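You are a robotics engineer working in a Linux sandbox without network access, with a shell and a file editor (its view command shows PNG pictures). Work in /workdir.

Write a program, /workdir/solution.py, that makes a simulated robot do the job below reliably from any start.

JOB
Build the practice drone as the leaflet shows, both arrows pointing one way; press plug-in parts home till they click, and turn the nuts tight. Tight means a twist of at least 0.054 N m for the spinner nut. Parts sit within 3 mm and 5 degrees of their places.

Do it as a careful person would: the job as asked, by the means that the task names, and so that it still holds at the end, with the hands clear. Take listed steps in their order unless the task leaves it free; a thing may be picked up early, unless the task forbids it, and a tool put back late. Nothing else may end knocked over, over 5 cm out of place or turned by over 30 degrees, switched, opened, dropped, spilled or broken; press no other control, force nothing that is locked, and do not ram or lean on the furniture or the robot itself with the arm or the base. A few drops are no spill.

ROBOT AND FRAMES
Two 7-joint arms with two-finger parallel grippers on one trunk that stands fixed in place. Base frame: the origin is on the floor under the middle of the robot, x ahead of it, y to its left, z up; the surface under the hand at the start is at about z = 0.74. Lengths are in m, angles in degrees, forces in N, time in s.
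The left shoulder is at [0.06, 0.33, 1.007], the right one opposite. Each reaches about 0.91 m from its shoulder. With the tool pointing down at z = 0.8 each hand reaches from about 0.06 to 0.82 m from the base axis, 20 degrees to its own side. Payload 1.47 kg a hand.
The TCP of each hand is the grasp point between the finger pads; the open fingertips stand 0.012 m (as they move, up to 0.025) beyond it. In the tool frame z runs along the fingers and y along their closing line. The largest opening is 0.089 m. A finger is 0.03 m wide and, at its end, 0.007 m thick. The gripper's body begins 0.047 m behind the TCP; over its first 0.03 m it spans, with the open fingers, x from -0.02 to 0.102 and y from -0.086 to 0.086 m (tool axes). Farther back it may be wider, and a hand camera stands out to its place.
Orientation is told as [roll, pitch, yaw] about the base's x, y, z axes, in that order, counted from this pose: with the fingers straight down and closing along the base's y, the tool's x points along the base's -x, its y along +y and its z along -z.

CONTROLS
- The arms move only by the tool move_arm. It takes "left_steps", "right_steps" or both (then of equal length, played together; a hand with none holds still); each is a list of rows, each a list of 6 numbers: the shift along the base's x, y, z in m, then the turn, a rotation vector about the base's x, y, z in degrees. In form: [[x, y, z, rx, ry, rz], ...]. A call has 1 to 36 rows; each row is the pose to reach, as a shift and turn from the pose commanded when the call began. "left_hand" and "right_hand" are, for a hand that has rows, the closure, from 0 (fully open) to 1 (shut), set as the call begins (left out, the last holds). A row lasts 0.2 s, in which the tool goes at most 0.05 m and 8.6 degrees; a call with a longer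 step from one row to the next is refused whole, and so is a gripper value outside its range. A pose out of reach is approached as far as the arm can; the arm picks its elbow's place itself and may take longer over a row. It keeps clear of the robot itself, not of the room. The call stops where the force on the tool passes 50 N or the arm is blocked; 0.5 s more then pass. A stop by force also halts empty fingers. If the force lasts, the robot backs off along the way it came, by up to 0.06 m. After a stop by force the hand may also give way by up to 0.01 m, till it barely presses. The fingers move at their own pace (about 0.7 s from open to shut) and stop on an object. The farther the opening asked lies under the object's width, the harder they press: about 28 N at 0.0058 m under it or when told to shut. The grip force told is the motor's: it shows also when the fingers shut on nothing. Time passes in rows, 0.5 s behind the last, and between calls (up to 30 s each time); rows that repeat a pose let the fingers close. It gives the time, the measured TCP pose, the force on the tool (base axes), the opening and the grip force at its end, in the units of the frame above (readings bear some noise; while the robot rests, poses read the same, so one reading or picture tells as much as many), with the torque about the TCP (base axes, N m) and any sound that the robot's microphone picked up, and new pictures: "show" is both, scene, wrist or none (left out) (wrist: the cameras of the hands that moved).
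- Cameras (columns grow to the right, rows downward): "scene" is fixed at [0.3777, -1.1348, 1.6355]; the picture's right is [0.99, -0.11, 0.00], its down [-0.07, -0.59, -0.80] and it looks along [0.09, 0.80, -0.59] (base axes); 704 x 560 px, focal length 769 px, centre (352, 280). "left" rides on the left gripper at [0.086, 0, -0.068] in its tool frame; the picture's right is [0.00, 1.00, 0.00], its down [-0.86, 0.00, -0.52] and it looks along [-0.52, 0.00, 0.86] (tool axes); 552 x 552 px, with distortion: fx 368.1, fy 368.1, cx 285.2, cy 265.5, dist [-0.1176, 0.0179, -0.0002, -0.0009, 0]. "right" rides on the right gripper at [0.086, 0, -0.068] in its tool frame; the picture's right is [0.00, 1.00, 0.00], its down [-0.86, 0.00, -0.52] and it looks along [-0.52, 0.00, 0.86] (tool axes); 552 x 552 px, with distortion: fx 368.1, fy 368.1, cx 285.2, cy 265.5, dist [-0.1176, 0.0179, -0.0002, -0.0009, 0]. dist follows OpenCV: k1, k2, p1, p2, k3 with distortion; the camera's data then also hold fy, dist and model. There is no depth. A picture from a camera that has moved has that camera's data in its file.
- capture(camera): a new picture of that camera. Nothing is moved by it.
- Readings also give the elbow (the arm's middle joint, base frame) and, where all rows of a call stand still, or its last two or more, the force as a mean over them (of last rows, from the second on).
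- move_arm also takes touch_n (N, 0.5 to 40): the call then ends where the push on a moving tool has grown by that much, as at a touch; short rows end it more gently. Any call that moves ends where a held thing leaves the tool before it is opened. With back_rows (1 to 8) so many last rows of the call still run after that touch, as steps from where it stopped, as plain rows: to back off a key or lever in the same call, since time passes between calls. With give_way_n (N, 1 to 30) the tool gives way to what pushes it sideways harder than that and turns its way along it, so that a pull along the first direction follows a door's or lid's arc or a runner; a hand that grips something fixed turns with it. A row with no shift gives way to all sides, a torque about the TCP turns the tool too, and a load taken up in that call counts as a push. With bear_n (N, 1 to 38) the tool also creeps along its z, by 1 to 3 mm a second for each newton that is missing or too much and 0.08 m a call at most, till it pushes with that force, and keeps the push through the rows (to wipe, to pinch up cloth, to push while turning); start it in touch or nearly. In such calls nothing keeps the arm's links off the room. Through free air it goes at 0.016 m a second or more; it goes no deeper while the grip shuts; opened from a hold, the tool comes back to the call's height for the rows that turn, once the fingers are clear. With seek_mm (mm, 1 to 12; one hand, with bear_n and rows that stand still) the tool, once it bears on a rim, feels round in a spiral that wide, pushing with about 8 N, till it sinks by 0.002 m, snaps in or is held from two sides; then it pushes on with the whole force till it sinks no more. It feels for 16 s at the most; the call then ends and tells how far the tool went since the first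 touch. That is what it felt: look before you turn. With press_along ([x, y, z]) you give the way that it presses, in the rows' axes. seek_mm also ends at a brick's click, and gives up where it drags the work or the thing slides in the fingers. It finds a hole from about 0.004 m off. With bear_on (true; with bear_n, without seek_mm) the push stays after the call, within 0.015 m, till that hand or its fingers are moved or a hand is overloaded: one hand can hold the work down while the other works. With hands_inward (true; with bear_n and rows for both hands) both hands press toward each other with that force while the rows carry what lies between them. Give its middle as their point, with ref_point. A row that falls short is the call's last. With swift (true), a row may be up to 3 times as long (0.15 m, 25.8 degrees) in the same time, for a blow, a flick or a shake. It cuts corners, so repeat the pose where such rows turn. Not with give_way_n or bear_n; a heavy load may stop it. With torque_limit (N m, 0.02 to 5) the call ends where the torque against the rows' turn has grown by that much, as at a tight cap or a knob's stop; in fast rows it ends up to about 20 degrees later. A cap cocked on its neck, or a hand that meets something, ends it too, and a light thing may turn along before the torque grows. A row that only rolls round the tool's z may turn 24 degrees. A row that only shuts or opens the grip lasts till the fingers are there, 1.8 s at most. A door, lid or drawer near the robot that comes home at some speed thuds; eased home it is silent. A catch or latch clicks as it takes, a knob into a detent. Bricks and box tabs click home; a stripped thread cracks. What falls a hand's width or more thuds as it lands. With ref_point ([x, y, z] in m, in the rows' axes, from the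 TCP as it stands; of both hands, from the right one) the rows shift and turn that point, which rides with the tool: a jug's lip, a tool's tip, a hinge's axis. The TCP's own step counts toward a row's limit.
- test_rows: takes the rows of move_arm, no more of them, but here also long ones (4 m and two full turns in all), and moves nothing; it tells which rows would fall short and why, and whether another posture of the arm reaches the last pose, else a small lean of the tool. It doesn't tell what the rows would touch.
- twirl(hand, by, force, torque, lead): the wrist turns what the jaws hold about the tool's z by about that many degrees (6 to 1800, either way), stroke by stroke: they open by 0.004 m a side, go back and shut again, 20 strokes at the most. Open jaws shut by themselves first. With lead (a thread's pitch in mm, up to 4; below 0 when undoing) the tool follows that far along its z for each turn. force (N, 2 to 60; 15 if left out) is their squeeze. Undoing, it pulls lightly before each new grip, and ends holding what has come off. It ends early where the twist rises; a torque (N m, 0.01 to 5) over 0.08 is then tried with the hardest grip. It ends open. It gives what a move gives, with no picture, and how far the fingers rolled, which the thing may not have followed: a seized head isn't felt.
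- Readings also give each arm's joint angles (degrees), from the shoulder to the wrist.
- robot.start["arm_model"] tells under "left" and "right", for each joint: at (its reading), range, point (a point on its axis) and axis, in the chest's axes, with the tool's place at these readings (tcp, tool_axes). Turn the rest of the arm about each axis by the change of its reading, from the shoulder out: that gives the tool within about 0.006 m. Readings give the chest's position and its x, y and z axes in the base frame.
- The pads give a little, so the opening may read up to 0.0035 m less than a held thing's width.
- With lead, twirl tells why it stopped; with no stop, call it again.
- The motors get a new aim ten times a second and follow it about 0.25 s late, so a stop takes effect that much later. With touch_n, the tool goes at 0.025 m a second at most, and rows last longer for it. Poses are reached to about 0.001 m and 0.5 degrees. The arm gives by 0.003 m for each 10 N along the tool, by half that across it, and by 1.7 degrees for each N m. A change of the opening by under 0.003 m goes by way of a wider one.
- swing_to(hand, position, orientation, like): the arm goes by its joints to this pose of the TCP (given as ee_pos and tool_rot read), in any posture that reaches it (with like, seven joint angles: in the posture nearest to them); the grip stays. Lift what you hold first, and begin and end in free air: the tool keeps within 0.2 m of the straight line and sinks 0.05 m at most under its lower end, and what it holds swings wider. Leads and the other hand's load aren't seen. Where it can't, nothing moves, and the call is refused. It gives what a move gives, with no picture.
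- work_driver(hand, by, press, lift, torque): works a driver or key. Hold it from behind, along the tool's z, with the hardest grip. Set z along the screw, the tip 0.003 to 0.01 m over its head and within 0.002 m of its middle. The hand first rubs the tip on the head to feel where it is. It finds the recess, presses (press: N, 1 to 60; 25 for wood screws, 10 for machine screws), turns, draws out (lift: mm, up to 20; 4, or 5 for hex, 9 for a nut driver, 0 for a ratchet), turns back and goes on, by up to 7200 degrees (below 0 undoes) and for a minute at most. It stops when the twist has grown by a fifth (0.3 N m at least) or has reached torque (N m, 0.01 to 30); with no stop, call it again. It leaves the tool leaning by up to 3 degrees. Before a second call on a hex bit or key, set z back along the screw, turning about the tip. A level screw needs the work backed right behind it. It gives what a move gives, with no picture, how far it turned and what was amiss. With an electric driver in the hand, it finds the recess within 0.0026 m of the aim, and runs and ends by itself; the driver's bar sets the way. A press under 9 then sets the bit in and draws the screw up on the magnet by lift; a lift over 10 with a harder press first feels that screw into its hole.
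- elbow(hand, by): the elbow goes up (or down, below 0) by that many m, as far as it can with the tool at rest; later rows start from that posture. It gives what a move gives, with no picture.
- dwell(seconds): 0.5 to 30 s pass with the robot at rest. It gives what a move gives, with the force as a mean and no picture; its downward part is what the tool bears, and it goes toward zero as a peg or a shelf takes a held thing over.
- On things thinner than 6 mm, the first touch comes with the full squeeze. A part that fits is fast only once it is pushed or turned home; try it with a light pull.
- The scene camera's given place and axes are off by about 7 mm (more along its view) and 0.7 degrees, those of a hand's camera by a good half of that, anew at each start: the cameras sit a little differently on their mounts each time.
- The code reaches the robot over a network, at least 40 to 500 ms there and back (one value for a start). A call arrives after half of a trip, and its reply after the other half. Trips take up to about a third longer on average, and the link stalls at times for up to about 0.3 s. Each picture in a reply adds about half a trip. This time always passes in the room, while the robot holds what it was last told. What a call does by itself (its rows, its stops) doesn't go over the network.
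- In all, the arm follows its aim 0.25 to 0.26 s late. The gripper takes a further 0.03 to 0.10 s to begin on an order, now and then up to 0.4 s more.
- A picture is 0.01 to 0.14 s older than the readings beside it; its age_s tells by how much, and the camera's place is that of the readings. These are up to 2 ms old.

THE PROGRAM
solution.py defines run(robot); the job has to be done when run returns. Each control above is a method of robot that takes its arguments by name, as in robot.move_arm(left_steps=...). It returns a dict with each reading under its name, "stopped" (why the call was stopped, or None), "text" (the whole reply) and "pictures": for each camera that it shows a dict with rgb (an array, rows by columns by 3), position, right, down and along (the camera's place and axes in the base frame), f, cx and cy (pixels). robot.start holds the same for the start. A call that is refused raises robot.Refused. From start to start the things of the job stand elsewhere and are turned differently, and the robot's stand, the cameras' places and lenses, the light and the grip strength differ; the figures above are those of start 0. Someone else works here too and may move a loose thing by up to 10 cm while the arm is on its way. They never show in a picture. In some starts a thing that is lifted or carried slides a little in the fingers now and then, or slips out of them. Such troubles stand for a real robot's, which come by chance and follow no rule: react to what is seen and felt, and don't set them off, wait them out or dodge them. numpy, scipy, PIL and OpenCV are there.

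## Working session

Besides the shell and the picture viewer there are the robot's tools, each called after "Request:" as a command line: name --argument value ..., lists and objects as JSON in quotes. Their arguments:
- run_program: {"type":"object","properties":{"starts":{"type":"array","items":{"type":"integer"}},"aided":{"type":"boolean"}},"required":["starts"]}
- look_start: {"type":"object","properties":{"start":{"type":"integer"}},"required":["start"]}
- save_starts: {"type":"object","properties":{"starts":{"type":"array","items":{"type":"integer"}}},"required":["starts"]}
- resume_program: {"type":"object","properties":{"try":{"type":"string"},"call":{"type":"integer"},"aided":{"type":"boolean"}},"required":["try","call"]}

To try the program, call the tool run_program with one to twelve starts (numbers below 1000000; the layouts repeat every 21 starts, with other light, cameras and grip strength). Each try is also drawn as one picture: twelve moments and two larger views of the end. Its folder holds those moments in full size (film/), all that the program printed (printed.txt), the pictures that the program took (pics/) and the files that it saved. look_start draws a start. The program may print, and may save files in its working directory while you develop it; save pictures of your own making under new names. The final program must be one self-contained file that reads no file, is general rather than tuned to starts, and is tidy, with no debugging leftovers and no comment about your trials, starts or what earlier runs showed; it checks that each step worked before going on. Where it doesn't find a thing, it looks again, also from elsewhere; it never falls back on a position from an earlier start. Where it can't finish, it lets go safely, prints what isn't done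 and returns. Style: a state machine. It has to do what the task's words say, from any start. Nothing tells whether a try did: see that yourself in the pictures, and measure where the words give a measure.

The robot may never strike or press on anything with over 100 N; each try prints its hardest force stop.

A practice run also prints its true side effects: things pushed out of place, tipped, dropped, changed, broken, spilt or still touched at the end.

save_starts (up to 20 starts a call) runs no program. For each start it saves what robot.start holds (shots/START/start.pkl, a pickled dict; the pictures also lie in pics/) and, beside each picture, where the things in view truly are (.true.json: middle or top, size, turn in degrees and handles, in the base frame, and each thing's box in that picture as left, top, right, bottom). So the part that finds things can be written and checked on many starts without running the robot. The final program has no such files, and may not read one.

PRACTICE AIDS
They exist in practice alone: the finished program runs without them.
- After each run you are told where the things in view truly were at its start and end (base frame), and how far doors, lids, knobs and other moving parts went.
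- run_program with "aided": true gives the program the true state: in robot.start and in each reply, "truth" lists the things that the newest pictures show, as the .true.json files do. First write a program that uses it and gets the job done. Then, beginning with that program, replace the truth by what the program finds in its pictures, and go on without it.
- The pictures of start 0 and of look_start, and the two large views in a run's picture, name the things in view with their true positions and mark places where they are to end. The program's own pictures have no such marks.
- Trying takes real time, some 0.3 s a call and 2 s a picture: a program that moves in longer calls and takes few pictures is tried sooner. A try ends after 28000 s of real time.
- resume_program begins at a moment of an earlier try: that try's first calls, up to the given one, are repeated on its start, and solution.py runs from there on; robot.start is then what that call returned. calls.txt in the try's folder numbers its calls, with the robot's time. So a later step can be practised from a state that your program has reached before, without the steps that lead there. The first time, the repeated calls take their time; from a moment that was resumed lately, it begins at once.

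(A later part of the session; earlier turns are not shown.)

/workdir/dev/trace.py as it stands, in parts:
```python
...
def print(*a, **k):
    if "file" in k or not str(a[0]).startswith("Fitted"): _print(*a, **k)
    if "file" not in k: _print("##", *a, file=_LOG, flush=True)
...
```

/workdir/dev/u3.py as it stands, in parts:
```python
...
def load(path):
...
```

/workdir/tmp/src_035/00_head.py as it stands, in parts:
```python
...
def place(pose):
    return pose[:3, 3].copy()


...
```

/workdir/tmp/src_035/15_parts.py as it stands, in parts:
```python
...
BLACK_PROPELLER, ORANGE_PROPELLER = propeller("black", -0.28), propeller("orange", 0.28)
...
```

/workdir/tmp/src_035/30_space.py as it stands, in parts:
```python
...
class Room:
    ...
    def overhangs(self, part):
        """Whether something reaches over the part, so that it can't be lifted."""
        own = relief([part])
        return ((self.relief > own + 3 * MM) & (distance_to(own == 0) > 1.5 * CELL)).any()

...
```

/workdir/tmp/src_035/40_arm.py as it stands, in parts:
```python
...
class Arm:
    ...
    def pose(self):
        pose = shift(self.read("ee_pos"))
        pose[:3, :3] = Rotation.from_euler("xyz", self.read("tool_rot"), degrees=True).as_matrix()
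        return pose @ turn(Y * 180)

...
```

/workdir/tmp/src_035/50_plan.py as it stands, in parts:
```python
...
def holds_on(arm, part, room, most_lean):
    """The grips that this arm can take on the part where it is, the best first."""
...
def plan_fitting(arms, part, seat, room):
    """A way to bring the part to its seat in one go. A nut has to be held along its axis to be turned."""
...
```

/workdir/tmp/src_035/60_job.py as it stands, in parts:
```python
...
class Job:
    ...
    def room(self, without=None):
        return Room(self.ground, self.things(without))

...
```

```bash
cd /workdir && cat src/40_arm.py | sed -n 60,262p; grep -B2 -h "seek_mm" runs/0{27,28,29,30,36}*/trace.txt | grep -E "press_home|seek_mm" | sed -E 's/J=\[[^]]*\]//; s/the (left|right) tool went since the first touch//' | cut -c1-200 | tail -40
```

```text
            twist = Rotation.from_matrix(poses[:, :3, :3] @ tool.transpose(0, 2, 1))
            error = np.c_[poses[:, :3, 3] - tcp, 0.3 * twist.as_rotvec()]
            jacobian[:, :, 2] = 0
            across = jacobian.transpose(0, 2, 1)
            step = across @ np.linalg.solve(jacobian @ across + 1e-4 * np.eye(6), error[..., None])
            joints += np.clip(np.degrees(step[..., 0]), -15, 15)
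        joints[:, 6] = wrap(joints[:, 6])
        inside = (joints > self.limits[:, 0] + 8) & (joints < self.limits[:, 1] - 8)
        return joints, (length(error) < 0.3 * MM) & inside.all(axis=1) & (joints[:, 3] > BENT_ELBOW)


class Arm:
    """One arm. Rows count from the last command; aim is where that command leaves the tool."""

    def __init__(self, robot, hand, sounds):
        self.robot, self.hand, self.sounds = robot, hand, sounds
        self.kinematics = Kinematics(robot.start["arm_model"][hand], np.array(robot.start["chest position"]))
        self.shoulder = self.kinematics.shoulder
        self.side = np.sign(self.shoulder[1])
        self.lens = Lens()
        self.reply = robot.start
        self.aim = self.destination = self.pose
        self.shunned = []  # destinations at which something went wrong

    def read(self, name):
        return np.array(self.reply[f"{self.hand}_{name}"], float)

    @property
    def pose(self):
        pose = shift(self.read("ee_pos"))
        pose[:3, :3] = Rotation.from_euler("xyz", self.read("tool_rot"), degrees=True).as_matrix()
        return pose @ turn(Y * 180)

    @property
    def opening(self):
        return float(self.read("grip_width"))

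    def azimuth(self, point):
        return bearing(point - self.shoulder)

    def distance(self, points):
        return length((points - self.shoulder)[..., :2])

    def stretch(self, poses):
        """How far the wrist is from the shoulder."""
        return length(poses[..., :3, 3] - 0.25 * poses[..., :3, 2] - self.shoulder)

    def drawn_in(self, pose, by):
        return shift(unit((self.shoulder - place(pose)) * [1, 1, 0]) * max(by, 0)) @ pose

    def strain(self, poses):
        """How awkward each pose is; infinite if it is out of reach."""
        poses = np.reshape(poses, (-1, 4, 4))
        strain = np.full(len(poses), np.inf)
        hopeful = self.stretch(poses) < 0.74
        if hopeful.any():
            joints, reached = self.kinematics.solve(poses[hopeful])
            roll = abs(joints[:, 6])
            awkward = 0.02 * roll + 0.3 * np.maximum(roll - 120, 0) + 0.2 * np.maximum(60 - joints[:, 3], 0)
            across = -self.side * self.kinematics.sense * joints[:, 0]
            awkward += np.clip(30 - joints[:, 5], 0, 30) + np.maximum(across - 65, 0)
            strain[hopeful] = np.where(reached, awkward + 0.1 * abs(joints[:, 4]), np.inf)
        for pose in self.shunned:
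            alike = (poses[:, :3, :3] * pose[:3, :3]).sum(axis=(1, 2)) > 1 + 2 * np.cos(np.radians(22))
            strain += 10 * (alike & (length((poses - pose)[:, :2, 3]) < 0.04))
        return strain

    def call(self, control, **arguments):
        try:
            self.reply = getattr(self.robot, control)(**arguments)
        except self.robot.Refused as refusal:
            raise Setback(str(refusal)) from refusal
        for heard in re.findall(r"heard: (.*)", self.reply["text"]):
            self.sounds.extend(re.findall(r"snap|click|pop", heard))
        return self.reply["stopped"]

    def play(self, rows, opening=None, **options):
        if opening is not None:
            options[f"{self.hand}_hand"] = float(np.clip(1 - opening / OPEN, 0, 1))
        options[f"{self.hand}_steps"] = np.array(rows, float).tolist()
        return self.call("move_arm", **options)

    def stay(self, rows=1, **options):
        return self.play(np.zeros((rows, 6)), **options)

    def weigh(self):
        self.stay(10)
        return -self.read("mean force")[2]

    def look(self):
        self.stay(show="wrist")
        view = View(self.reply["pictures"][self.hand], self.lens, self.opening)
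        self.aim = view.tool
        return view

    def follow(self, poses, **options):
        """Goes through the poses, one a row. Tells why it was stopped, if it was."""
        for first in range(0, len(poses), 20):
            batch = poses[first:first + 20]
            stopped = self.play([step_between(self.aim, pose) for pose in batch], **options)
            self.aim, miss = self.pose, step_between(self.pose, batch[-1])
            if stopped:
                return stopped
            if length(miss[:3]) > 8 * MM or length(miss[3:]) > 4:
                raise FellShort("the arm fell short")
            self.aim = batch[-1]
        return None

    def line(self, goal, fast=30 * MM, slow=3 * MM):
        """Poses along a direct move that eases in and out, stays within reach and turns the way the wrist allows."""
        start = self.aim
        near = self.azimuth(place(start)) - self.kinematics.sense * self.read("joint angles")[6], self.azimuth(place(goal))
        first, last = (about + wrap(bearing(pose[:3, 1]) + 90 - about) for about, pose in zip(near, (start, goal)))
        if abs(wrap(last - first)) < 10:
            last = first + wrap(last - first)
        rest = step_between(start, moved_to(turn(Z * (first - last)) @ goal, place(goal)))
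        span = max(length(rest[:3]), (abs(last - first) + length(rest[3:])) / 8 * fast, 0.1 * MM)
        steps = []
        while sum(steps) < span:
            steps.insert(len(steps) // 2, min(fast, slow * 1.5 ** max(0, len(steps) // 2 - 1)))
        poses = [nudged(nudged(start, rest * share), np.r_[0, 0, 0, Z * (last - first) * share])
                 for share in np.cumsum(steps) / sum(steps)]
        farthest = max(self.stretch(start), self.stretch(goal), 0.66)
        return [self.drawn_in(pose, self.stretch(pose) - farthest) for pose in poses]

    def move(self, goal, fast=30 * MM, **options):
        stopped = self.follow(self.line(goal, fast), **options)
        if stopped:
            raise Bump(stopped) if "force" in stopped else Setback(stopped)

    def rise(self, height):
        """Goes up by that height, or as far as the arm reaches."""
        with contextlib.suppress(FellShort):
            self.move(raised(self.aim, height), fast=8 * MM)

    def creep(self, goal, force, pace=1.5 * MM):
        """Moves slowly; tells whether it met that force on the way."""
        return bool(self.follow(self.line(goal, pace), touch_n=force))

    def press(self, force, rows=np.zeros((3, 6)), **options):
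        self.play(rows, bear_n=force, press_along=[0, 0, -1], **options)
        self.aim = self.pose

    def twirl(self, by, squeeze):
        """Turns a nut down its thread. Tells how far the fingers went, and whether they met the torque."""
        stopped = self.call("twirl", hand=self.hand, by=by, force=squeeze, torque=TORQUE, lead=PITCH)
        self.aim = self.pose
        return self.reply.get("fingers rolled", 0), "twist" in (stopped or "")

    def travel(self, goal, room, load=None, **options):
        """Goes up, across and down to the goal, over everything in the room; load: points of what it holds."""
        self.destination = goal
        opening = max(self.opening, options.get("opening", 0))
        points = np.concatenate([*gripper_points(round(opening / MM)), *([] if load is None else [load])])
        if not self.is_at(goal, 0.02, 10):
            path = np.array(self.line(goal, 10 * MM, 10 * MM) + [self.aim])
            lack = np.maximum(room.intrusion(path, opening, load) + 0.02,
                              TABLE + CRUISE - spread(path, points)[..., 2].min(axis=1))
            level = (path[:, 2, 3] + lack)[lack > 0].max(initial=0)
            if abs(self.read("joint angles")[2]) > 60:
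                self.call("elbow", hand=self.hand, by=0.2)
            if level > self.aim[2, 3] + 5 * MM:
                self.move(raised(self.aim, level - self.aim[2, 3]))
            self.cross(raised(goal, level - goal[2, 3]) if level > goal[2, 3] + 5 * MM else goal, **options)
        if apply(goal, points)[:, 2].min() < TABLE + CRUISE - 0.01:
            options.update(touch_n=8, fast=4 * MM)
        if not self.is_at(goal, 0.1 * MM, 0.1) or abs(options.get("opening", self.opening) - self.opening) > 2 * MM:
            self.move(goal, **options)

    def cross(self, goal, **options):
        """Moves through free air: by rows, or else, where the wrist flips over on the way, by the joints."""
        with contextlib.suppress(FellShort):
            self.move(goal, **options)
            if abs(self.read("joint angles")[4]) < 110:
                return
        self.rise(0.08)
        self.swing(raised(goal, 0.08))

    def is_at(self, goal, distance, angle):
        step = step_between(self.aim, goal)
        return length(step[:3]) < distance and length(step[3:]) < angle

    def swing(self, goal):
        angles = Rotation.from_matrix((goal @ turn(Y * 180))[:3, :3]).as_euler("xyz", degrees=True)
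        limits = self.kinematics.limits
        like = np.clip(self.kinematics.solve(goal)[0][0], limits[:, 0] + 3, limits[:, 1] - 3)
        stopped = self.call("swing_to", hand=self.hand, position=place(goal).tolist(),
                            orientation=angles.tolist(), like=like.tolist())
        self.aim = self.pose if stopped else goal
        if stopped:
            raise Setback(stopped)

    def climb(self):
        """Goes up to where a swing is safe, drawing in if the arm is stretched."""
        if self.aim[2, 3] < TABLE + 0.2:
            with contextlib.suppress(FellShort):
                self.move(self.drawn_in(raised(self.aim, TABLE + 0.22 - self.aim[2, 3]), self.distance(place(self.aim)) - 0.66))

    def park(self):
        self.climb()
        self.swing(tool_pose([0.33, 0.6 * self.side, TABLE + 0.31], 45 * self.side))


  182 453.9 r move_3 {'bear_n': 12, 'seek_mm': 3} [548.2  48.   71.3] y-3.4 t0.2 F[-0.7 -1.  -0.1] w34.9  ['snap'] it sank and bears again, or is held from two sides {'': [0.0005, 0.0018, -0.0053]}
press_home [green motor] real 801
  319 803.8 r move_3 {'bear_n': 12, 'seek_mm': 3} [678.6 -67.2  67.5] y10.2 t0.3 F[ 1.   0.1 -0.2] w27.8  ['snap'] it sank and bears again, or is held from two sides {'': [0.0, -0.0002, -0.0006]}
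press_home [black propeller] real 1334
  595 1546.8 l move_3 {'bear_n': 12, 'seek_mm': 3} [483.6 109.7  86.6] y-40.1 t0.6 F[ 0.2 -0.4  0.3] w16.0   it sank and bears again, or is held from two sides {'': [-0.0008, -0.0002, -0.0163]}
  810 2338.9 r move_3 {'bear_n': 8, 'seek_mm': 2} [484.7 109.6  99.1] y49.9 t0.2 F[-2.  -1.9  9.3] w15.4  ['pop']  {'': [-0.0013, -0.0009, -0.0052]}
press_home [canopy] real 467
  146 346.4 r move_3 {'bear_n': 12, 'seek_mm': 3} [607.8 103.7  63.6] y99.2 t0.5 F[-0.4 -0.1  1.4] w48.3  ['snap'] it sank and bears again, or is held from two sides {'': [-0.0002, 0.0, -0.0008]}
press_home [battery] real 521
  173 413.0 r move_3 {'bear_n': 12, 'seek_mm': 3} [594.8 180.   70.9] y-80.2 t19.6 F[-0.6 -0.2  0.7] w34.8  ['snap'] it sank and bears again, or is held from two sides {'': [-0.0007, -0.0002, -0.0044]
press_home [black propeller] real 933
  373 903.6 l move_3 {'bear_n': 12, 'seek_mm': 3} [614.   29.6  88.6] y44.0 t0.3 F[-0.5 -0.8  0.6] w15.9   it sank and bears again, or is held from two sides {'': [-0.0002, 0.0011, -0.0153]}
press_home [orange propeller] real 1029
  425 1018.2 l move_3 {'bear_n': 12, 'seek_mm': 3} [401.6  31.4  89. ] y-46.0 t0.6 F[ 0.7  0.1 -0.5] w15.9   it sank and bears again, or is held from two sides {'': [0.0001, -0.0009, -0.0079]}
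press_home [orange propeller] real 1074
  451 1078.4 l move_3 {'bear_n': 12, 'seek_mm': 3} [609.3 244.1  87.8] y-45.4 t0.6 F[-0.1  0.3  1.2] w16.2   it sank and bears again, or is held from two sides {'': [-0.0018, -0.0018, -0.0012]}
press_home [battery] real 440
  139 320.3 r move_3 {'bear_n': 12, 'seek_mm': 3} [592.9  88.1  68.7] y0.2 t20.0 F[ 0.  -0.8 -0.1] w34.9  ['snap'] it sank and bears again, or is held from two sides {'': [0.0005, 0.0013, -0.0055]}
press_home [blue motor] real 852
  325 800.6 l move_3 {'bear_n': 12, 'seek_mm': 3} [441.7 -42.5  65.9] y-40.6 t0.5 F[-0.2  0.   0.7] w27.7  ['snap'] it sank and bears again, or is held from two sides {'': [0.0008, -0.0006, -0.0045]}
press_home [yellow motor] real 910
  351 864.3 l move_3 {'bear_n': 12, 'seek_mm': 3} [480.8 165.9  67.5] y-25.4 t0.2 F[ 0.3 -0.7  0.6] w28.1  ['snap'] it sank and bears again, or is held from two sides {'': [-0.0008, 0.0002, -0.0045]}
press_home [black propeller] real 1066
  432 1065.6 l move_3 {'bear_n': 12, 'seek_mm': 3} [443.4 -37.4  87.8] y-56.0 t0.5 F[-0.1 -0.6  0.8] w15.9   it sank and bears again, or is held from two sides {'': [0.0015, 0.004, -0.0003]}
press_home [orange propeller] real 1166
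  485 1183.0 l move_3 {'bear_n': 12, 'seek_mm': 3} [484.9 170.2  88.6] y33.5 t0.1 F[-0.4  0.6  0.2] w15.9   it sank and bears again, or is held from two sides {'': [-0.0011, -0.0002, -0.0153]}
press_home [battery] real 460
  137 346.0 r move_3 {'bear_n': 12, 'seek_mm': 3} [620.   99.8  65.7] y-0.5 t0.7 F[ 0.9  0.2 -1. ] w34.8  ['snap'] it sank and bears again, or is held from two sides {'': [0.0003, -0.0001, -0.0058]}
press_home [blue motor] real 810
  293 766.8 l move_3 {'bear_n': 12, 'seek_mm': 3} [463.4 -80.7  69.4] y-45.7 t0.1 F[0.5 0.4 0.5] w28.3  ['snap'] it sank and bears again, or is held from two sides {'': [-0.0009, 0.0011, -0.0045]}
press_home [black propeller] real 976
  371 971.2 l move_3 {'bear_n': 12, 'seek_mm': 3} [672.6 123.9  89.4] y-45.0 t0.2 F[-0.5  0.3  0.6] w15.7   it sank and bears again, or is held from two sides {'': [-0.0042, -0.0052, -0.0023]}
press_home [black propeller] real 1156
  458 1212.6 l move_3 {'bear_n': 12, 'seek_mm': 3} [673.3  66.8  99.1] y-31.3 t0.5 F[-0.8 -0.7  0.6] w16.1  ['pop'] it sank and bears again, or is held from two sides {'': [0.0002, 0.0012, -0.0064]}
press_home [black propeller] real 1594
  715 1900.0 l move_3 {'bear_n': 12, 'seek_mm': 3} [672.7  41.6  99.1] y-90.6 t0.6 F[ 0.2 -0.5  0.3] w16.1  ['pop'] it sank and bears again, or is held from two sides {'': [-0.0008, -0.0002, -0.0003]}
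press_home [black propeller] real 1693
  771 2045.0 l move_3 {'bear_n': 12, 'seek_mm': 3} [669.4  47.2  99.5] y59.6 t0.5 F[-0.2 -0.3  0.7] w16.1   it sank and bears again, or is held from two sides {'': [-0.0001, -0.0002, -0.0002]}
press_home [black propeller] real 1789
  829 2200.4 l move_3 {'bear_n': 12, 'seek_mm': 3} [670.2  43.  100.5] y-120.8 t0.3 F[-0.2 -0.2  1.3] w16.0   it sank and bears again, or is held from two sides {'': [0.0023, -0.0006, 0.0]}
```

```bash
cd /workdir && n=$(grep -n "Trying again: stopped" runs/036_start86/trace.txt | head -1 | cut -d: -f1); sed -n "$((n-4)),$((n+330))p" runs/036_start86/trace.txt | grep -vE "genexpr|^  [0-9]|fit/track" | cut -c1-170 | head -90
```

```text
## Trying again: stopped in row 18 (left hand): the held thing left the tool; the commanded pose is now the measured one
recover [black propeller] real 1058
     fit/seen_at_seat 0.84 n154 d[ 0.   0.1 -0.4][0. 0. 0.]
search [black propeller] real 1073
     find black propeller: ['0.80 [448.5 -14.1   0. ] y23.3 t0.0']
choose [black propeller] real 1083
inspect [black propeller] real 1083
     plan fit direct=False None 0.0s
     find black propeller: ['0.69 [449.1 -14.    0. ] y23.2 t0.0']
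     find black propeller: []
     find black propeller: []
     plan fit direct=False None 0.0s
make_room [black propeller] real 1100
## Trying again: there is no way to move the black propeller
recover [black propeller] real 1100
     fit/seen_at_seat 0.82 n153 d[ 0.2  0.1 -0.2][0. 0. 0.]
choose [black propeller] real 1117
slide_frame [] real 1117
choose [] real 1154
inspect [black propeller] real 1155
     plan fit direct=True left cost 9 lean 0 w16 from [449.1 -14.    0. ] y23.2 t0.0 to [464.7  67.7  60.5] y-49.6 t0.0 0.1s
     find black propeller: ['0.68 [444.6  -0.5   0. ] y84.0 t0.0']
     find black propeller: []
     find black propeller: []
     plan fit direct=False None 0.0s
make_room [black propeller] real 1177
## Trying again: there is no way to move the black propeller
recover [black propeller] real 1177
     fit/seen_at_seat 0.85 n153 d[0. 0. 0.][ 0.   0.  -0.2]
choose [black propeller] real 1195
slide_frame [] real 1195
inspect [spinner nut] real 1196
     plan aside direct=False left cost 4 lean 0 w16 from [592. 252.   0.] y30.0 t0.0 to [614. 474.   0.] y60.0 t0.0 0.9s
     find spinner nut: ['0.83 [592.8 251.4   0. ] y-0.0 t0.0']
     plan aside direct=False left cost 4 lean 0 w16 from [592.8 251.4   0. ] y-0.0 t0.0 to [614. 474.   0.] y30.0 t0.0 0.9s
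grasp [spinner nut] real 1206
     fit/grasp 0.84 n37 d[-0.2  0.5  0. ][ 0.  0. -0.]
     fit/grasp 1.00 n29 d[-0.9  0.5  0. ][0.  0.  0.4]
carry [spinner nut] real 1220
set_down [spinner nut] real 1232
choose [spinner nut] real 1241
inspect [black propeller] real 1241
     plan fit direct=False None 0.0s
     find black propeller: ['0.72 [444.8  -0.2  -0.5] y84.1 t4.2']
     plan fit direct=False None 0.0s
make_room [black propeller] real 1256
## Trying again: there is no way to move the black propeller
recover [black propeller] real 1256
     fit/seen_at_seat 0.81 n153 d[ 0.   0.  -0.1][ 0.   0.  -0.4]
choose [black propeller] real 1269
slide_frame [] real 1269
choose [] real 1294
inspect [black propeller] real 1295
     plan fit direct=True left cost 17 lean 0 w16 from [444.8  -0.2  -0.5] y84.1 t4.2 to [482.6 109.8  60.5] y140.3 t0.0 0.1s
     find black propeller: ['0.69 [444.5  -0.9  -0.9] y84.0 t3.4']
     find black propeller: []
     find black propeller: []
     plan fit direct=True left cost 16 lean 0 w16 from [444.5  -0.9  -0.9] y84.0 t3.4 to [482.6 109.8  60.5] y140.3 t0.0 0.1s
grasp [black propeller] real 1313
     fit/grasp 0.75 n206 d[0.3 0.6 0. ][-0.  -0.   0.1]
     fit/grasp 0.61 n209 d[-0.3  0.9  0. ][0.  0.  0.4]
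carry [black propeller] real 1324
line_up [black propeller] real 1330
insert [black propeller] real 1332
press_home [black propeller] real 1334
check [black propeller] real 1339
     fit/seen_at_seat 0.93 n173 d[ 0.4  0.4 -1.1][0.  0.  0.4]
## Fitted: black propeller on the blue arm
   TRUTH check [] [-40, -40]
choose [black propeller] real 1341
inspect [orange propeller] real 1342
     plan fit direct=True left cost 23 lean 0 w16 from [742.3 396.1  16. ] y155.6 t0.0 to [694.3 129.   60.5] y-129.8 t0.0 0.1s
     find orange propeller: ['0.87 [742.7 396.3  16. ] y155.5 t0.0']
     plan fit direct=True left cost 23 lean 0 w16 from [742.7 396.3  16. ] y155.5 t0.0 to [694.3 129.   60.5] y-129.8 t0.0 0.1s
grasp [orange propeller] real 1350
     fit/grasp 0.94 n212 d[0.1 0.1 0. ][ 0.  0. -0.]
     fit/grasp 0.84 n210 d[-0.7  0.5  0. ][0.  0.  0.1]
carry [orange propeller] real 1362
line_up [orange propeller] real 1371
     fit/missed 0.86 n21 d[-0.2 -0.1 -0.9][0.  0.  0.1]
insert [orange propeller] real 1372
press_home [orange propeller] real 1376
check [orange propeller] real 1378
     fit/seen_at_seat 0.97 n173 d[-0.3 -0.6 -0.5][0.  0.  0.3]
## Fitted: orange propeller on the green arm
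   TRUTH check [] [-40, -40, 50]
choose [orange propeller] real 1380
inspect [orange propeller] real 1380
     plan fit direct=True left cost 25 lean 0 w16 from [764.7 445.2  16. ] y155.6 t0.0 to [463.4 320.9  60.5] y-129.7 t0.0 0.1s
```

```bash
cd /workdir && cat src/50_plan.py
```

```text
# ---------------------------------------------------------------- planning

SLACK = 12 * MM  # how much wider than a part the fingers open
UPRIGHT_REACH = 0.685  # from a shoulder, with the fingers straight down
GIVE = 1.4 * MM  # how far the fingers may slide down a part while they press it home
CLEAR = 50 * MM  # how far the hand rises from a part that it has let go

Grip = namedtuple("Grip", "cost lean width pose")  # pose: the tool in the part's frame
Plan = namedtuple("Plan", "cost arm grip goal")


@functools.lru_cache(maxsize=None)
def grips(kind):
    """Ways to hold the part across its axis, the firmest first; lean is the angle of the fingers to that axis."""
    if kind.period in (0, 60):
        widths = dict.fromkeys(range(0, 360, 15), kind.widths[0])
    else:
        widths = {90 * i + half: width for i, width in enumerate(kind.widths) for half in (0, 180)}
    leans = (0, 10, 20, 25, 30, 37, 45, 53) + (() if kind in ROTORS.values() else (60, 75, 90, 105, 127, 135, 143, 180))
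    leans = {side * lean for side in (-1, 1) for lean in leans}
    found = []
    for heading, lean, bite, slide in itertools.product(widths, sorted(leans), (1, 0.5, 0), (0, -6, 6, -10, 10)):
        width = widths[heading]
        pose = tool_pose(Z * kind.band.mean(), heading, lean) @ shift([slide * MM, 0, bite * np.ptp(kind.band) / 2 - fingertip(width)])
        found.append(Grip(0.5 * abs(lean) + 8 * (1 - bite) + 0.5 * abs(slide) + 200 * width, abs(lean), width, pose))
    return sorted(found, key=lambda grip: grip.cost)


def awkwardness(arm, tools, width, room, floor):
    """The cost of each pose of the tool at a part whose lowest point is at floor; infinite if it can't be taken."""
    tools = np.reshape(tools, (-1, 4, 4))
    cost = np.full(len(tools), np.inf)
    tips = gripper_points(round(width / MM))[0]
    fine = spread(tools, tips)[..., 2].min(axis=1) > floor + 0.9 * MM
    for opening in width + SLACK, width:
        fine[fine] = room.intrusion(tools[fine], opening) < 0
    cost[fine] = arm.strain(raised(tools[fine], CLEAR)) + 40 * room.crowding(tools[fine], width + SLACK)
    return cost


def holds_on(arm, part, room, most_lean):
    """The grips that this arm can take on the part where it is, the best first."""
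    if room.overhangs(part):
        return []
    options = [grip for grip in grips(part.kind) if grip.lean <= most_lean]
    tools = part.pose @ np.array([grip.pose for grip in options])
    slant = np.degrees(np.arcsin(np.minimum(abs(tools[:, 2, 1]), 1)))
    widths, costs = np.array([grip.width for grip in options]), np.full(len(options), np.inf)
    for width in part.kind.widths:
        chosen = (widths == width) & (slant < 25) & (tools[:, 2, 2] < -0.45)
        costs[chosen] = awkwardness(arm, tools[chosen], width, room, part.kind.bottom(part.pose)) + 2 * slant[chosen]
    holds = [grip._replace(cost=grip.cost + cost) for grip, cost in zip(options, costs) if cost < np.inf]
    return sorted(holds, key=lambda grip: grip.cost)


def handy(arms, part, room):
    """Whether the part is easy to pick up."""
    return any(grip.cost < 25 for arm in arms for grip in holds_on(arm, part, room, 30))


def plan_move(kind, holds, goals, room):
    """The best arm, grip and goal, from each arm's holds; None if there is none."""
    best, goals = Plan(np.inf, None, None, None), np.array(goals)
    floors = np.array([max(kind.bottom(goal) - 4 * MM * (goal[2, 3] < TABLE + 0.02), TABLE) for goal in goals])
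    for arm, options in holds.items():
        for width in {grip.width for grip in options}:
            fitting = [grip for grip in options if grip.width == width]
            size = max(4, 200 // len(goals))
            for first in range(0, len(fitting), size):
                batch = fitting[first:first + size]
                if batch[0].cost >= best.cost:
                    break
                tools = np.array([goals @ grip.pose for grip in batch])
                costs = awkwardness(arm, tools, width, room, np.tile(floors, len(batch))).reshape(len(batch), -1)
                costs += np.array([[grip.cost] for grip in batch])
                if costs.min() < best.cost:
                    i, j = np.unravel_index(costs.argmin(), costs.shape)
                    best = Plan(costs[i, j], arm, batch[i], goals[j])
    return best if best.arm else None


def seats(kind, seat):
    """The seat, in each of the turns in which the part fits it."""
    return [seat @ turn(Z * yaw) for yaw in range(0, 360, kind.period or 15)]


def plan_fitting(arms, part, seat, room):
    """A way to bring the part to its seat in one go. A nut has to be held along its axis to be turned."""
    most_lean = 0 if part.kind in THREADED else 75 if part.kind is MAST else 30
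    if tilt(part.pose) > 30 and part.kind is not MAST:
        return None
    give = GIVE if part.kind in PLUGGED else 0
    holds = {arm: holds_on(arm, part, room, most_lean) for arm in arms}
    plan = plan_move(part.kind, holds, seats(part.kind, raised(seat, -give)), room)
    return plan and plan._replace(goal=raised(plan.goal, give))


def free_spots(part, space, givers, takers):
    """Bare spots for the part that a giver and a taker reach, the roomy and near ones first."""
    radius = length(part.kind.points[:, :2]).max()
    give, take = (np.min([abs(arm.distance(CHART) - 0.47) for arm in arms], axis=0) for arms in (givers, takers))
    merit = np.minimum(space - radius, 0.05) - 0.08 * length(CHART - place(part.pose)) - 0.05 * np.maximum(give, take)
    for pose in itertools.chain(*(arm.shunned for arm in givers)):
        merit -= 0.02 * (length((CHART - place(pose))[..., :2]) < 0.05)
    merit[(space < min(radius, 0.03) + 0.015) | (give > 0.28) | (take > UPRIGHT_REACH - 0.48)] = -np.inf
    while merit.max() > -np.inf:
        spot = CHART[np.unravel_index(merit.argmax(), merit.shape)]
        merit[length(CHART - spot) < 0.06] = -np.inf
        yield spot


def stances(part, space, spot, remaining, gap):
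    """The part over the spot, in all turns that there is space for, raised toward upright till that much tilt remains."""
    up, slope = part.pose[:3, 2], tilt(part.pose)
    if 135 < slope != remaining:
        attitudes = [turn(Y * remaining) @ turn(Z * roll) for roll in range(0, 360, 90)]
    else:
        attitudes = [turn(unit(np.cross(up, Z)) * (slope - remaining)) @ moved_to(part.pose, 0)]
    poses = [part.kind.set_on(shift(spot) @ turn(Z * yaw) @ attitude @ shift(-part.kind.middle), TABLE + gap)
             for yaw in range(0, 360, 30) for attitude in attitudes]
    return [pose for pose in poses if under(space, apply(pose, part.kind.points)).min() > 0.012]


def plan_relay(part, holds, takers, room, space, useful):
    """A way to stand the part on a free spot, in a pose that is useful; else to leave it handier than it is."""
    givers = [arm for arm in holds if holds[arm]]
    spots = list(itertools.islice(free_spots(part, space, givers, takers), 14)) if givers else []
    slope, second_best = tilt(part.pose), None
    ways = [(0, 0)] if slope < 30 else [(0, 0), (0, 4 * MM), (15, 2 * MM), (slope, 0)] if slope < 135 else [(90, 0), (90, 3 * MM), (slope, 0)]
    for (remaining, gap), spot in itertools.product([*ways, (ways[-1][0], 2 * MM)], spots):
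        goals = stances(part, space, spot, remaining, gap)
        if remaining == slope > 30:
            nearest = min(givers, key=lambda arm: arm.distance(spot))
            goals.sort(key=lambda goal: goal[:3, 2] @ (spot - nearest.shoulder))
            del goals[2:]
        plan = goals and plan_move(part.kind, holds, goals, room)
        if plan and (slope > 30 or useful(Part(part.kind, plan.goal))):
            return plan
        second_best = second_best or plan
    return second_best or None


def frame_grips():
    """The tool holding the frame by its battery tray or by one of its arms."""
    handles = [(np.array([0, y, 31.5]), 90, 41.8) for y in (-12, -45)]
    handles += [(apply(turn(Z * angle), [0, out, 19]), angle + 90, 16.4) for angle in ARM_ANGLES.values() for out in (72, 113)]
    return [Grip(0.2 * length(point) + abs(lean), abs(lean), width * MM,
                 tool_pose(point * MM, heading + half, lean) @ shift(-Z * fingertip(width * MM)))
            for point, heading, width in handles for half in (0, 180) for lean in (0, -15, 15)]


SOCKET_POINTS = np.array(list(SOCKETS.values())) * MM


def overreach(arms, frames):
    """For each pose of the frame, arm and socket: how far the socket is beyond that arm's reach."""
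    return np.stack([arm.distance(spread(frames, SOCKET_POINTS)) for arm in arms], axis=1) - UPRIGHT_REACH


def plan_slide(arms, drone, ground, loose, covered, distant):
    """Where to slide the drone so that all sockets are in reach, and what is in the way.

    covered: points on the table that are to lie free. distant: pairs of an arm and a seat that is to come nearer to it.
    """
    frame = drone[0].pose
    steps = np.array([(x, y, 0, 0, 0, yaw) for x in np.arange(-0.24, 0.1, 0.015) for y in np.arange(-0.15, 0.16, 0.015)
                      for yaw in range(-40, 41, 10)])
    beyond = overreach(arms, [nudged(frame, step) for step in steps])
    fine = beyond.min(axis=1).max(axis=1) < -8 * MM
    steps, beyond = steps[fine], beyond[fine]
    paths = np.array([[nudged(frame, step * share) for share in np.linspace(0.1, 1, 10)] for step in steps])
    costs = (beyond > 0).sum(axis=(1, 2)) + 20 * np.maximum(beyond - 0.08, 0).sum(axis=(1, 2))
    costs += 10 * length(steps[:, :3]) + abs(steps[:, 5]) / 30
    space = Room(ground, []).clearance()
    least = np.minimum(under(space, apply(frame, SOCKET_POINTS)) - CELL, 0.025)
    costs[(under(space, spread(paths, SOCKET_POINTS)) < least).reshape(len(steps), -1).any(axis=1)] = np.inf
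    shape = distance_to(relief(drone))
    backs = frame @ np.linalg.inv(paths)
    if covered:  # what lies there may be dragged along, which must not be over the table's edge
        freed = under(shape, spread(backs[:, -1], np.array(covered)))
        inland = under(distance_to(~ground.top), spread(np.linalg.inv(backs[:, -1]), np.array(covered)))
        costs += 400 * (np.maximum(0.05 - freed, 0) + np.maximum(0.08 - inland, 0)).mean(axis=1)
    for arm, seat in distant:
        wanted = min(arm.distance(apply(frame, seat)), UPRIGHT_REACH) - 0.04
        costs += 300 * np.maximum(arm.distance(spread(paths[:, -1], seat[None])[:, 0]) - wanted, 0)
    blocking = []
    for part in loose:
        points = apply(part.pose, part.kind.points)
        points = points[ConvexHull(points[:, :2]).vertices]
        gaps = under(shape, spread(backs, points)).reshape(len(steps), -1).min(axis=1)
        blocking.append(gaps < min(under(shape, points).min() - CELL, 0.015))
        costs += blocking[-1] * (12 if part.kind is MAST or covered else 3)
    if costs.min(initial=np.inf) == np.inf:
        raise Setback("there is no room to slide the frame")
    return paths[costs.argmin(), -1], [part for part, blocks in zip(loose, blocking) if blocks[costs.argmin()]]


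def aimed_at(target, distance, heading, lean):
    """The pose of the tool in which its camera looks at the target from that distance."""
    pose = tool_pose(np.zeros(3), heading, lean)
    return moved_to(pose, target - apply(pose @ MOUNT, Z * distance))


def viewpoints(arm, target, distance, room, things):
    """Two poses from which the camera sees the target: from above, and well to one side of that."""
    poses = np.array([aimed_at(target, distance * farther, arm.azimuth(target) + heading, lean)
                      for farther in (1, 1.3, 1.7) for heading in range(-120, 121, 30) for lean in (0, 31, 55)])
    eyes = (poses @ MOUNT)[:, :3, 3]
    costs = arm.strain(poses) + 100 * length(eyes - target)
    costs[room.intrusion(poses, OPEN) > -0.02] = np.inf
    for thing in things:
        start = apply(inverse(thing.pose), target)
        for solid in thing.solids:
            costs += 20 * solid.hides(start, apply(inverse(thing.pose), eyes))
    first = (costs + 0.3 * angle_between(eyes - target, Z)).argmin()
    second = (costs + np.maximum(30 - angle_between(eyes - target, eyes[first] - target), 0)).argmin()
    return poses[[first, second]] if costs[first] < np.inf else []
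```

```bash
cd /workdir && sed -n 70,124p src/30_space.py; sed -n 790,880p runs/036_start93/trace.txt | grep -vE "genexpr|^  [0-9]|fit/track" | cut -c1-170; cat > dev/p2.py <<'E'
from u3 import *
job=load('/workdir/runs/036_start93/state_0399.pkz')
p=[q for q in job.loose if q.kind is BLACK_PROPELLER and q.pose[2,3]>.79][0];room=job.room(p)
print(place(p.pose),place(job.seat),room.overhangs(p),[len(holds_on(a,p,room,30)) for a in job.arms])
p.pose=job.seat;print(room.overhangs(p),plan_fitting(job.arms,p,job.seat,room))
E
cd dev; python p2.py | cut -c1-300 | head
```

```text
        seen, table, grey, edges = cv2.split(counts)
        bare = patches(cv2.morphologyEx(np.uint8(table > 0), cv2.MORPH_OPEN, disc(2)))[0]
        self.top = filled(bare)
        low, high = CHART[self.top][:, :2].min(axis=0), np.minimum(CHART[self.top][:, :2].max(axis=0), 0.92)
        self.area = (low + high) / 2, (high - low) / 2 + 0.02
        beyond = (distance_to(self.top) > 0.09) & (CHART[..., 0] > low[0])
        self.heights = np.float32(beyond * TALL / 2)
        standing = [thing for thing in known if apply(thing.pose, corners(thing.solids))[:, 2].min() < TABLE + 3 * MM]
        covered = self.top & ~bare & (distance_to(relief(standing)) > 6 * MM)
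        for patch in patches(cv2.morphologyEx(np.uint8(covered), cv2.MORPH_OPEN, np.ones((13, 13)))):
            sides = np.array(cv2.minAreaRect(cv2.findNonZero(np.uint8(patch)))[1]) * CELL
            if sides.min() < 0.16 and sides.max() < 0.28 and grey[patch].sum() > 0.6 * seen[patch].sum():
                self.heights[filled(patch)] = HOLDER
            elif sides.max() > 0.35 and sides.min() > 0.08:
                self.heights[patch] = leaning_board(patch)[patch]
            elif (seen[patch] > 0).mean() > 0.5:
                self.heights[patch] = TALL
        self.rough = (edges > 0.5 * seen) & (distance_to(self.heights != np.float32(HOLDER)) > 8 * MM)

    def explain(self, part):
        """Drops the unknown thing that has turned out to be this part."""
        self.heights[(self.heights == np.float32(TALL)) & (distance_to(relief([part])) < 0.03)] = 0


class Room:
    """The heights that the gripper has to stay above."""

    def __init__(self, ground, things):
        self.ground, self.relief = ground, relief(things)
        self.heights = np.maximum(ground.heights, self.relief)
        self.near = TABLE + grown(self.heights, 2 * MM) + 0.5 * MM
        self.wide = TABLE + grown(self.heights, 9 * MM)

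    def intrusion(self, tools, opening, load=None):
        """For each pose of the tool, how far it would have to rise to be clear."""
        tips, body = gripper_points(round(opening / MM))
        tips, body = spread(tools, tips), spread(tools, body if load is None else np.r_[body, load])
        return np.maximum((under(self.near, tips) - tips[..., 2]).max(axis=1),
                          (under(self.wide, body) + 3 * MM - body[..., 2]).max(axis=1))

    def crowding(self, tools, opening):
        """For each pose, the share of the fingertips that comes close to something."""
        tips = spread(tools, gripper_points(round(opening / MM))[0])
        return ((under(self.wide, tips) > tips[..., 2]) | under(self.ground.rough, tips) & (tips[..., 2] < TABLE + 0.025)).mean(axis=1)

    def overhangs(self, part):
        """Whether something reaches over the part, so that it can't be lifted."""
        own = relief([part])
        return ((self.relief > own + 3 * MM) & (distance_to(own == 0) > 1.5 * CELL)).any()

    def clearance(self):
        """How far each cell is from the nearest thing or edge."""
        return distance_to((self.heights > 0) | ~self.ground.top)


     fit/seen_at_seat 0.56 n162 d[-0.1 -0.1 -0.5][0.  0.  0.4]
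choose [black propeller] real 1082
slide_frame [] real 1082
choose [] real 1118
inspect [black propeller] real 1119
     plan fit direct=True left cost 21 lean 0 w16 from [702.3 433.7  16. ] y169.3 t0.0 to [671.   66.4  60.5] y149.1 t0.0 0.1s
     find black propeller: ['0.80 [701.8 434.   16. ] y169.4 t0.0']
     plan fit direct=True left cost 21 lean 0 w16 from [701.8 434.   16. ] y169.4 t0.0 to [671.   66.4  60.5] y149.1 t0.0 0.1s
grasp [black propeller] real 1130
     fit/grasp 0.86 n198 d[ 0.2 -0.2  0. ][0.  0.  0.1]
     fit/grasp 0.74 n195 d[ 0.  -0.2  0. ][-0.  -0.   0.2]
carry [black propeller] real 1142
line_up [black propeller] real 1151
insert [black propeller] real 1152
press_home [black propeller] real 1156
## Trying again: the black propeller did not go home
recover [black propeller] real 1180
[0.67112437 0.12636416 0.802     ] [0.67191076 0.12494505 0.8005    ] True [0, 0]
True None
```

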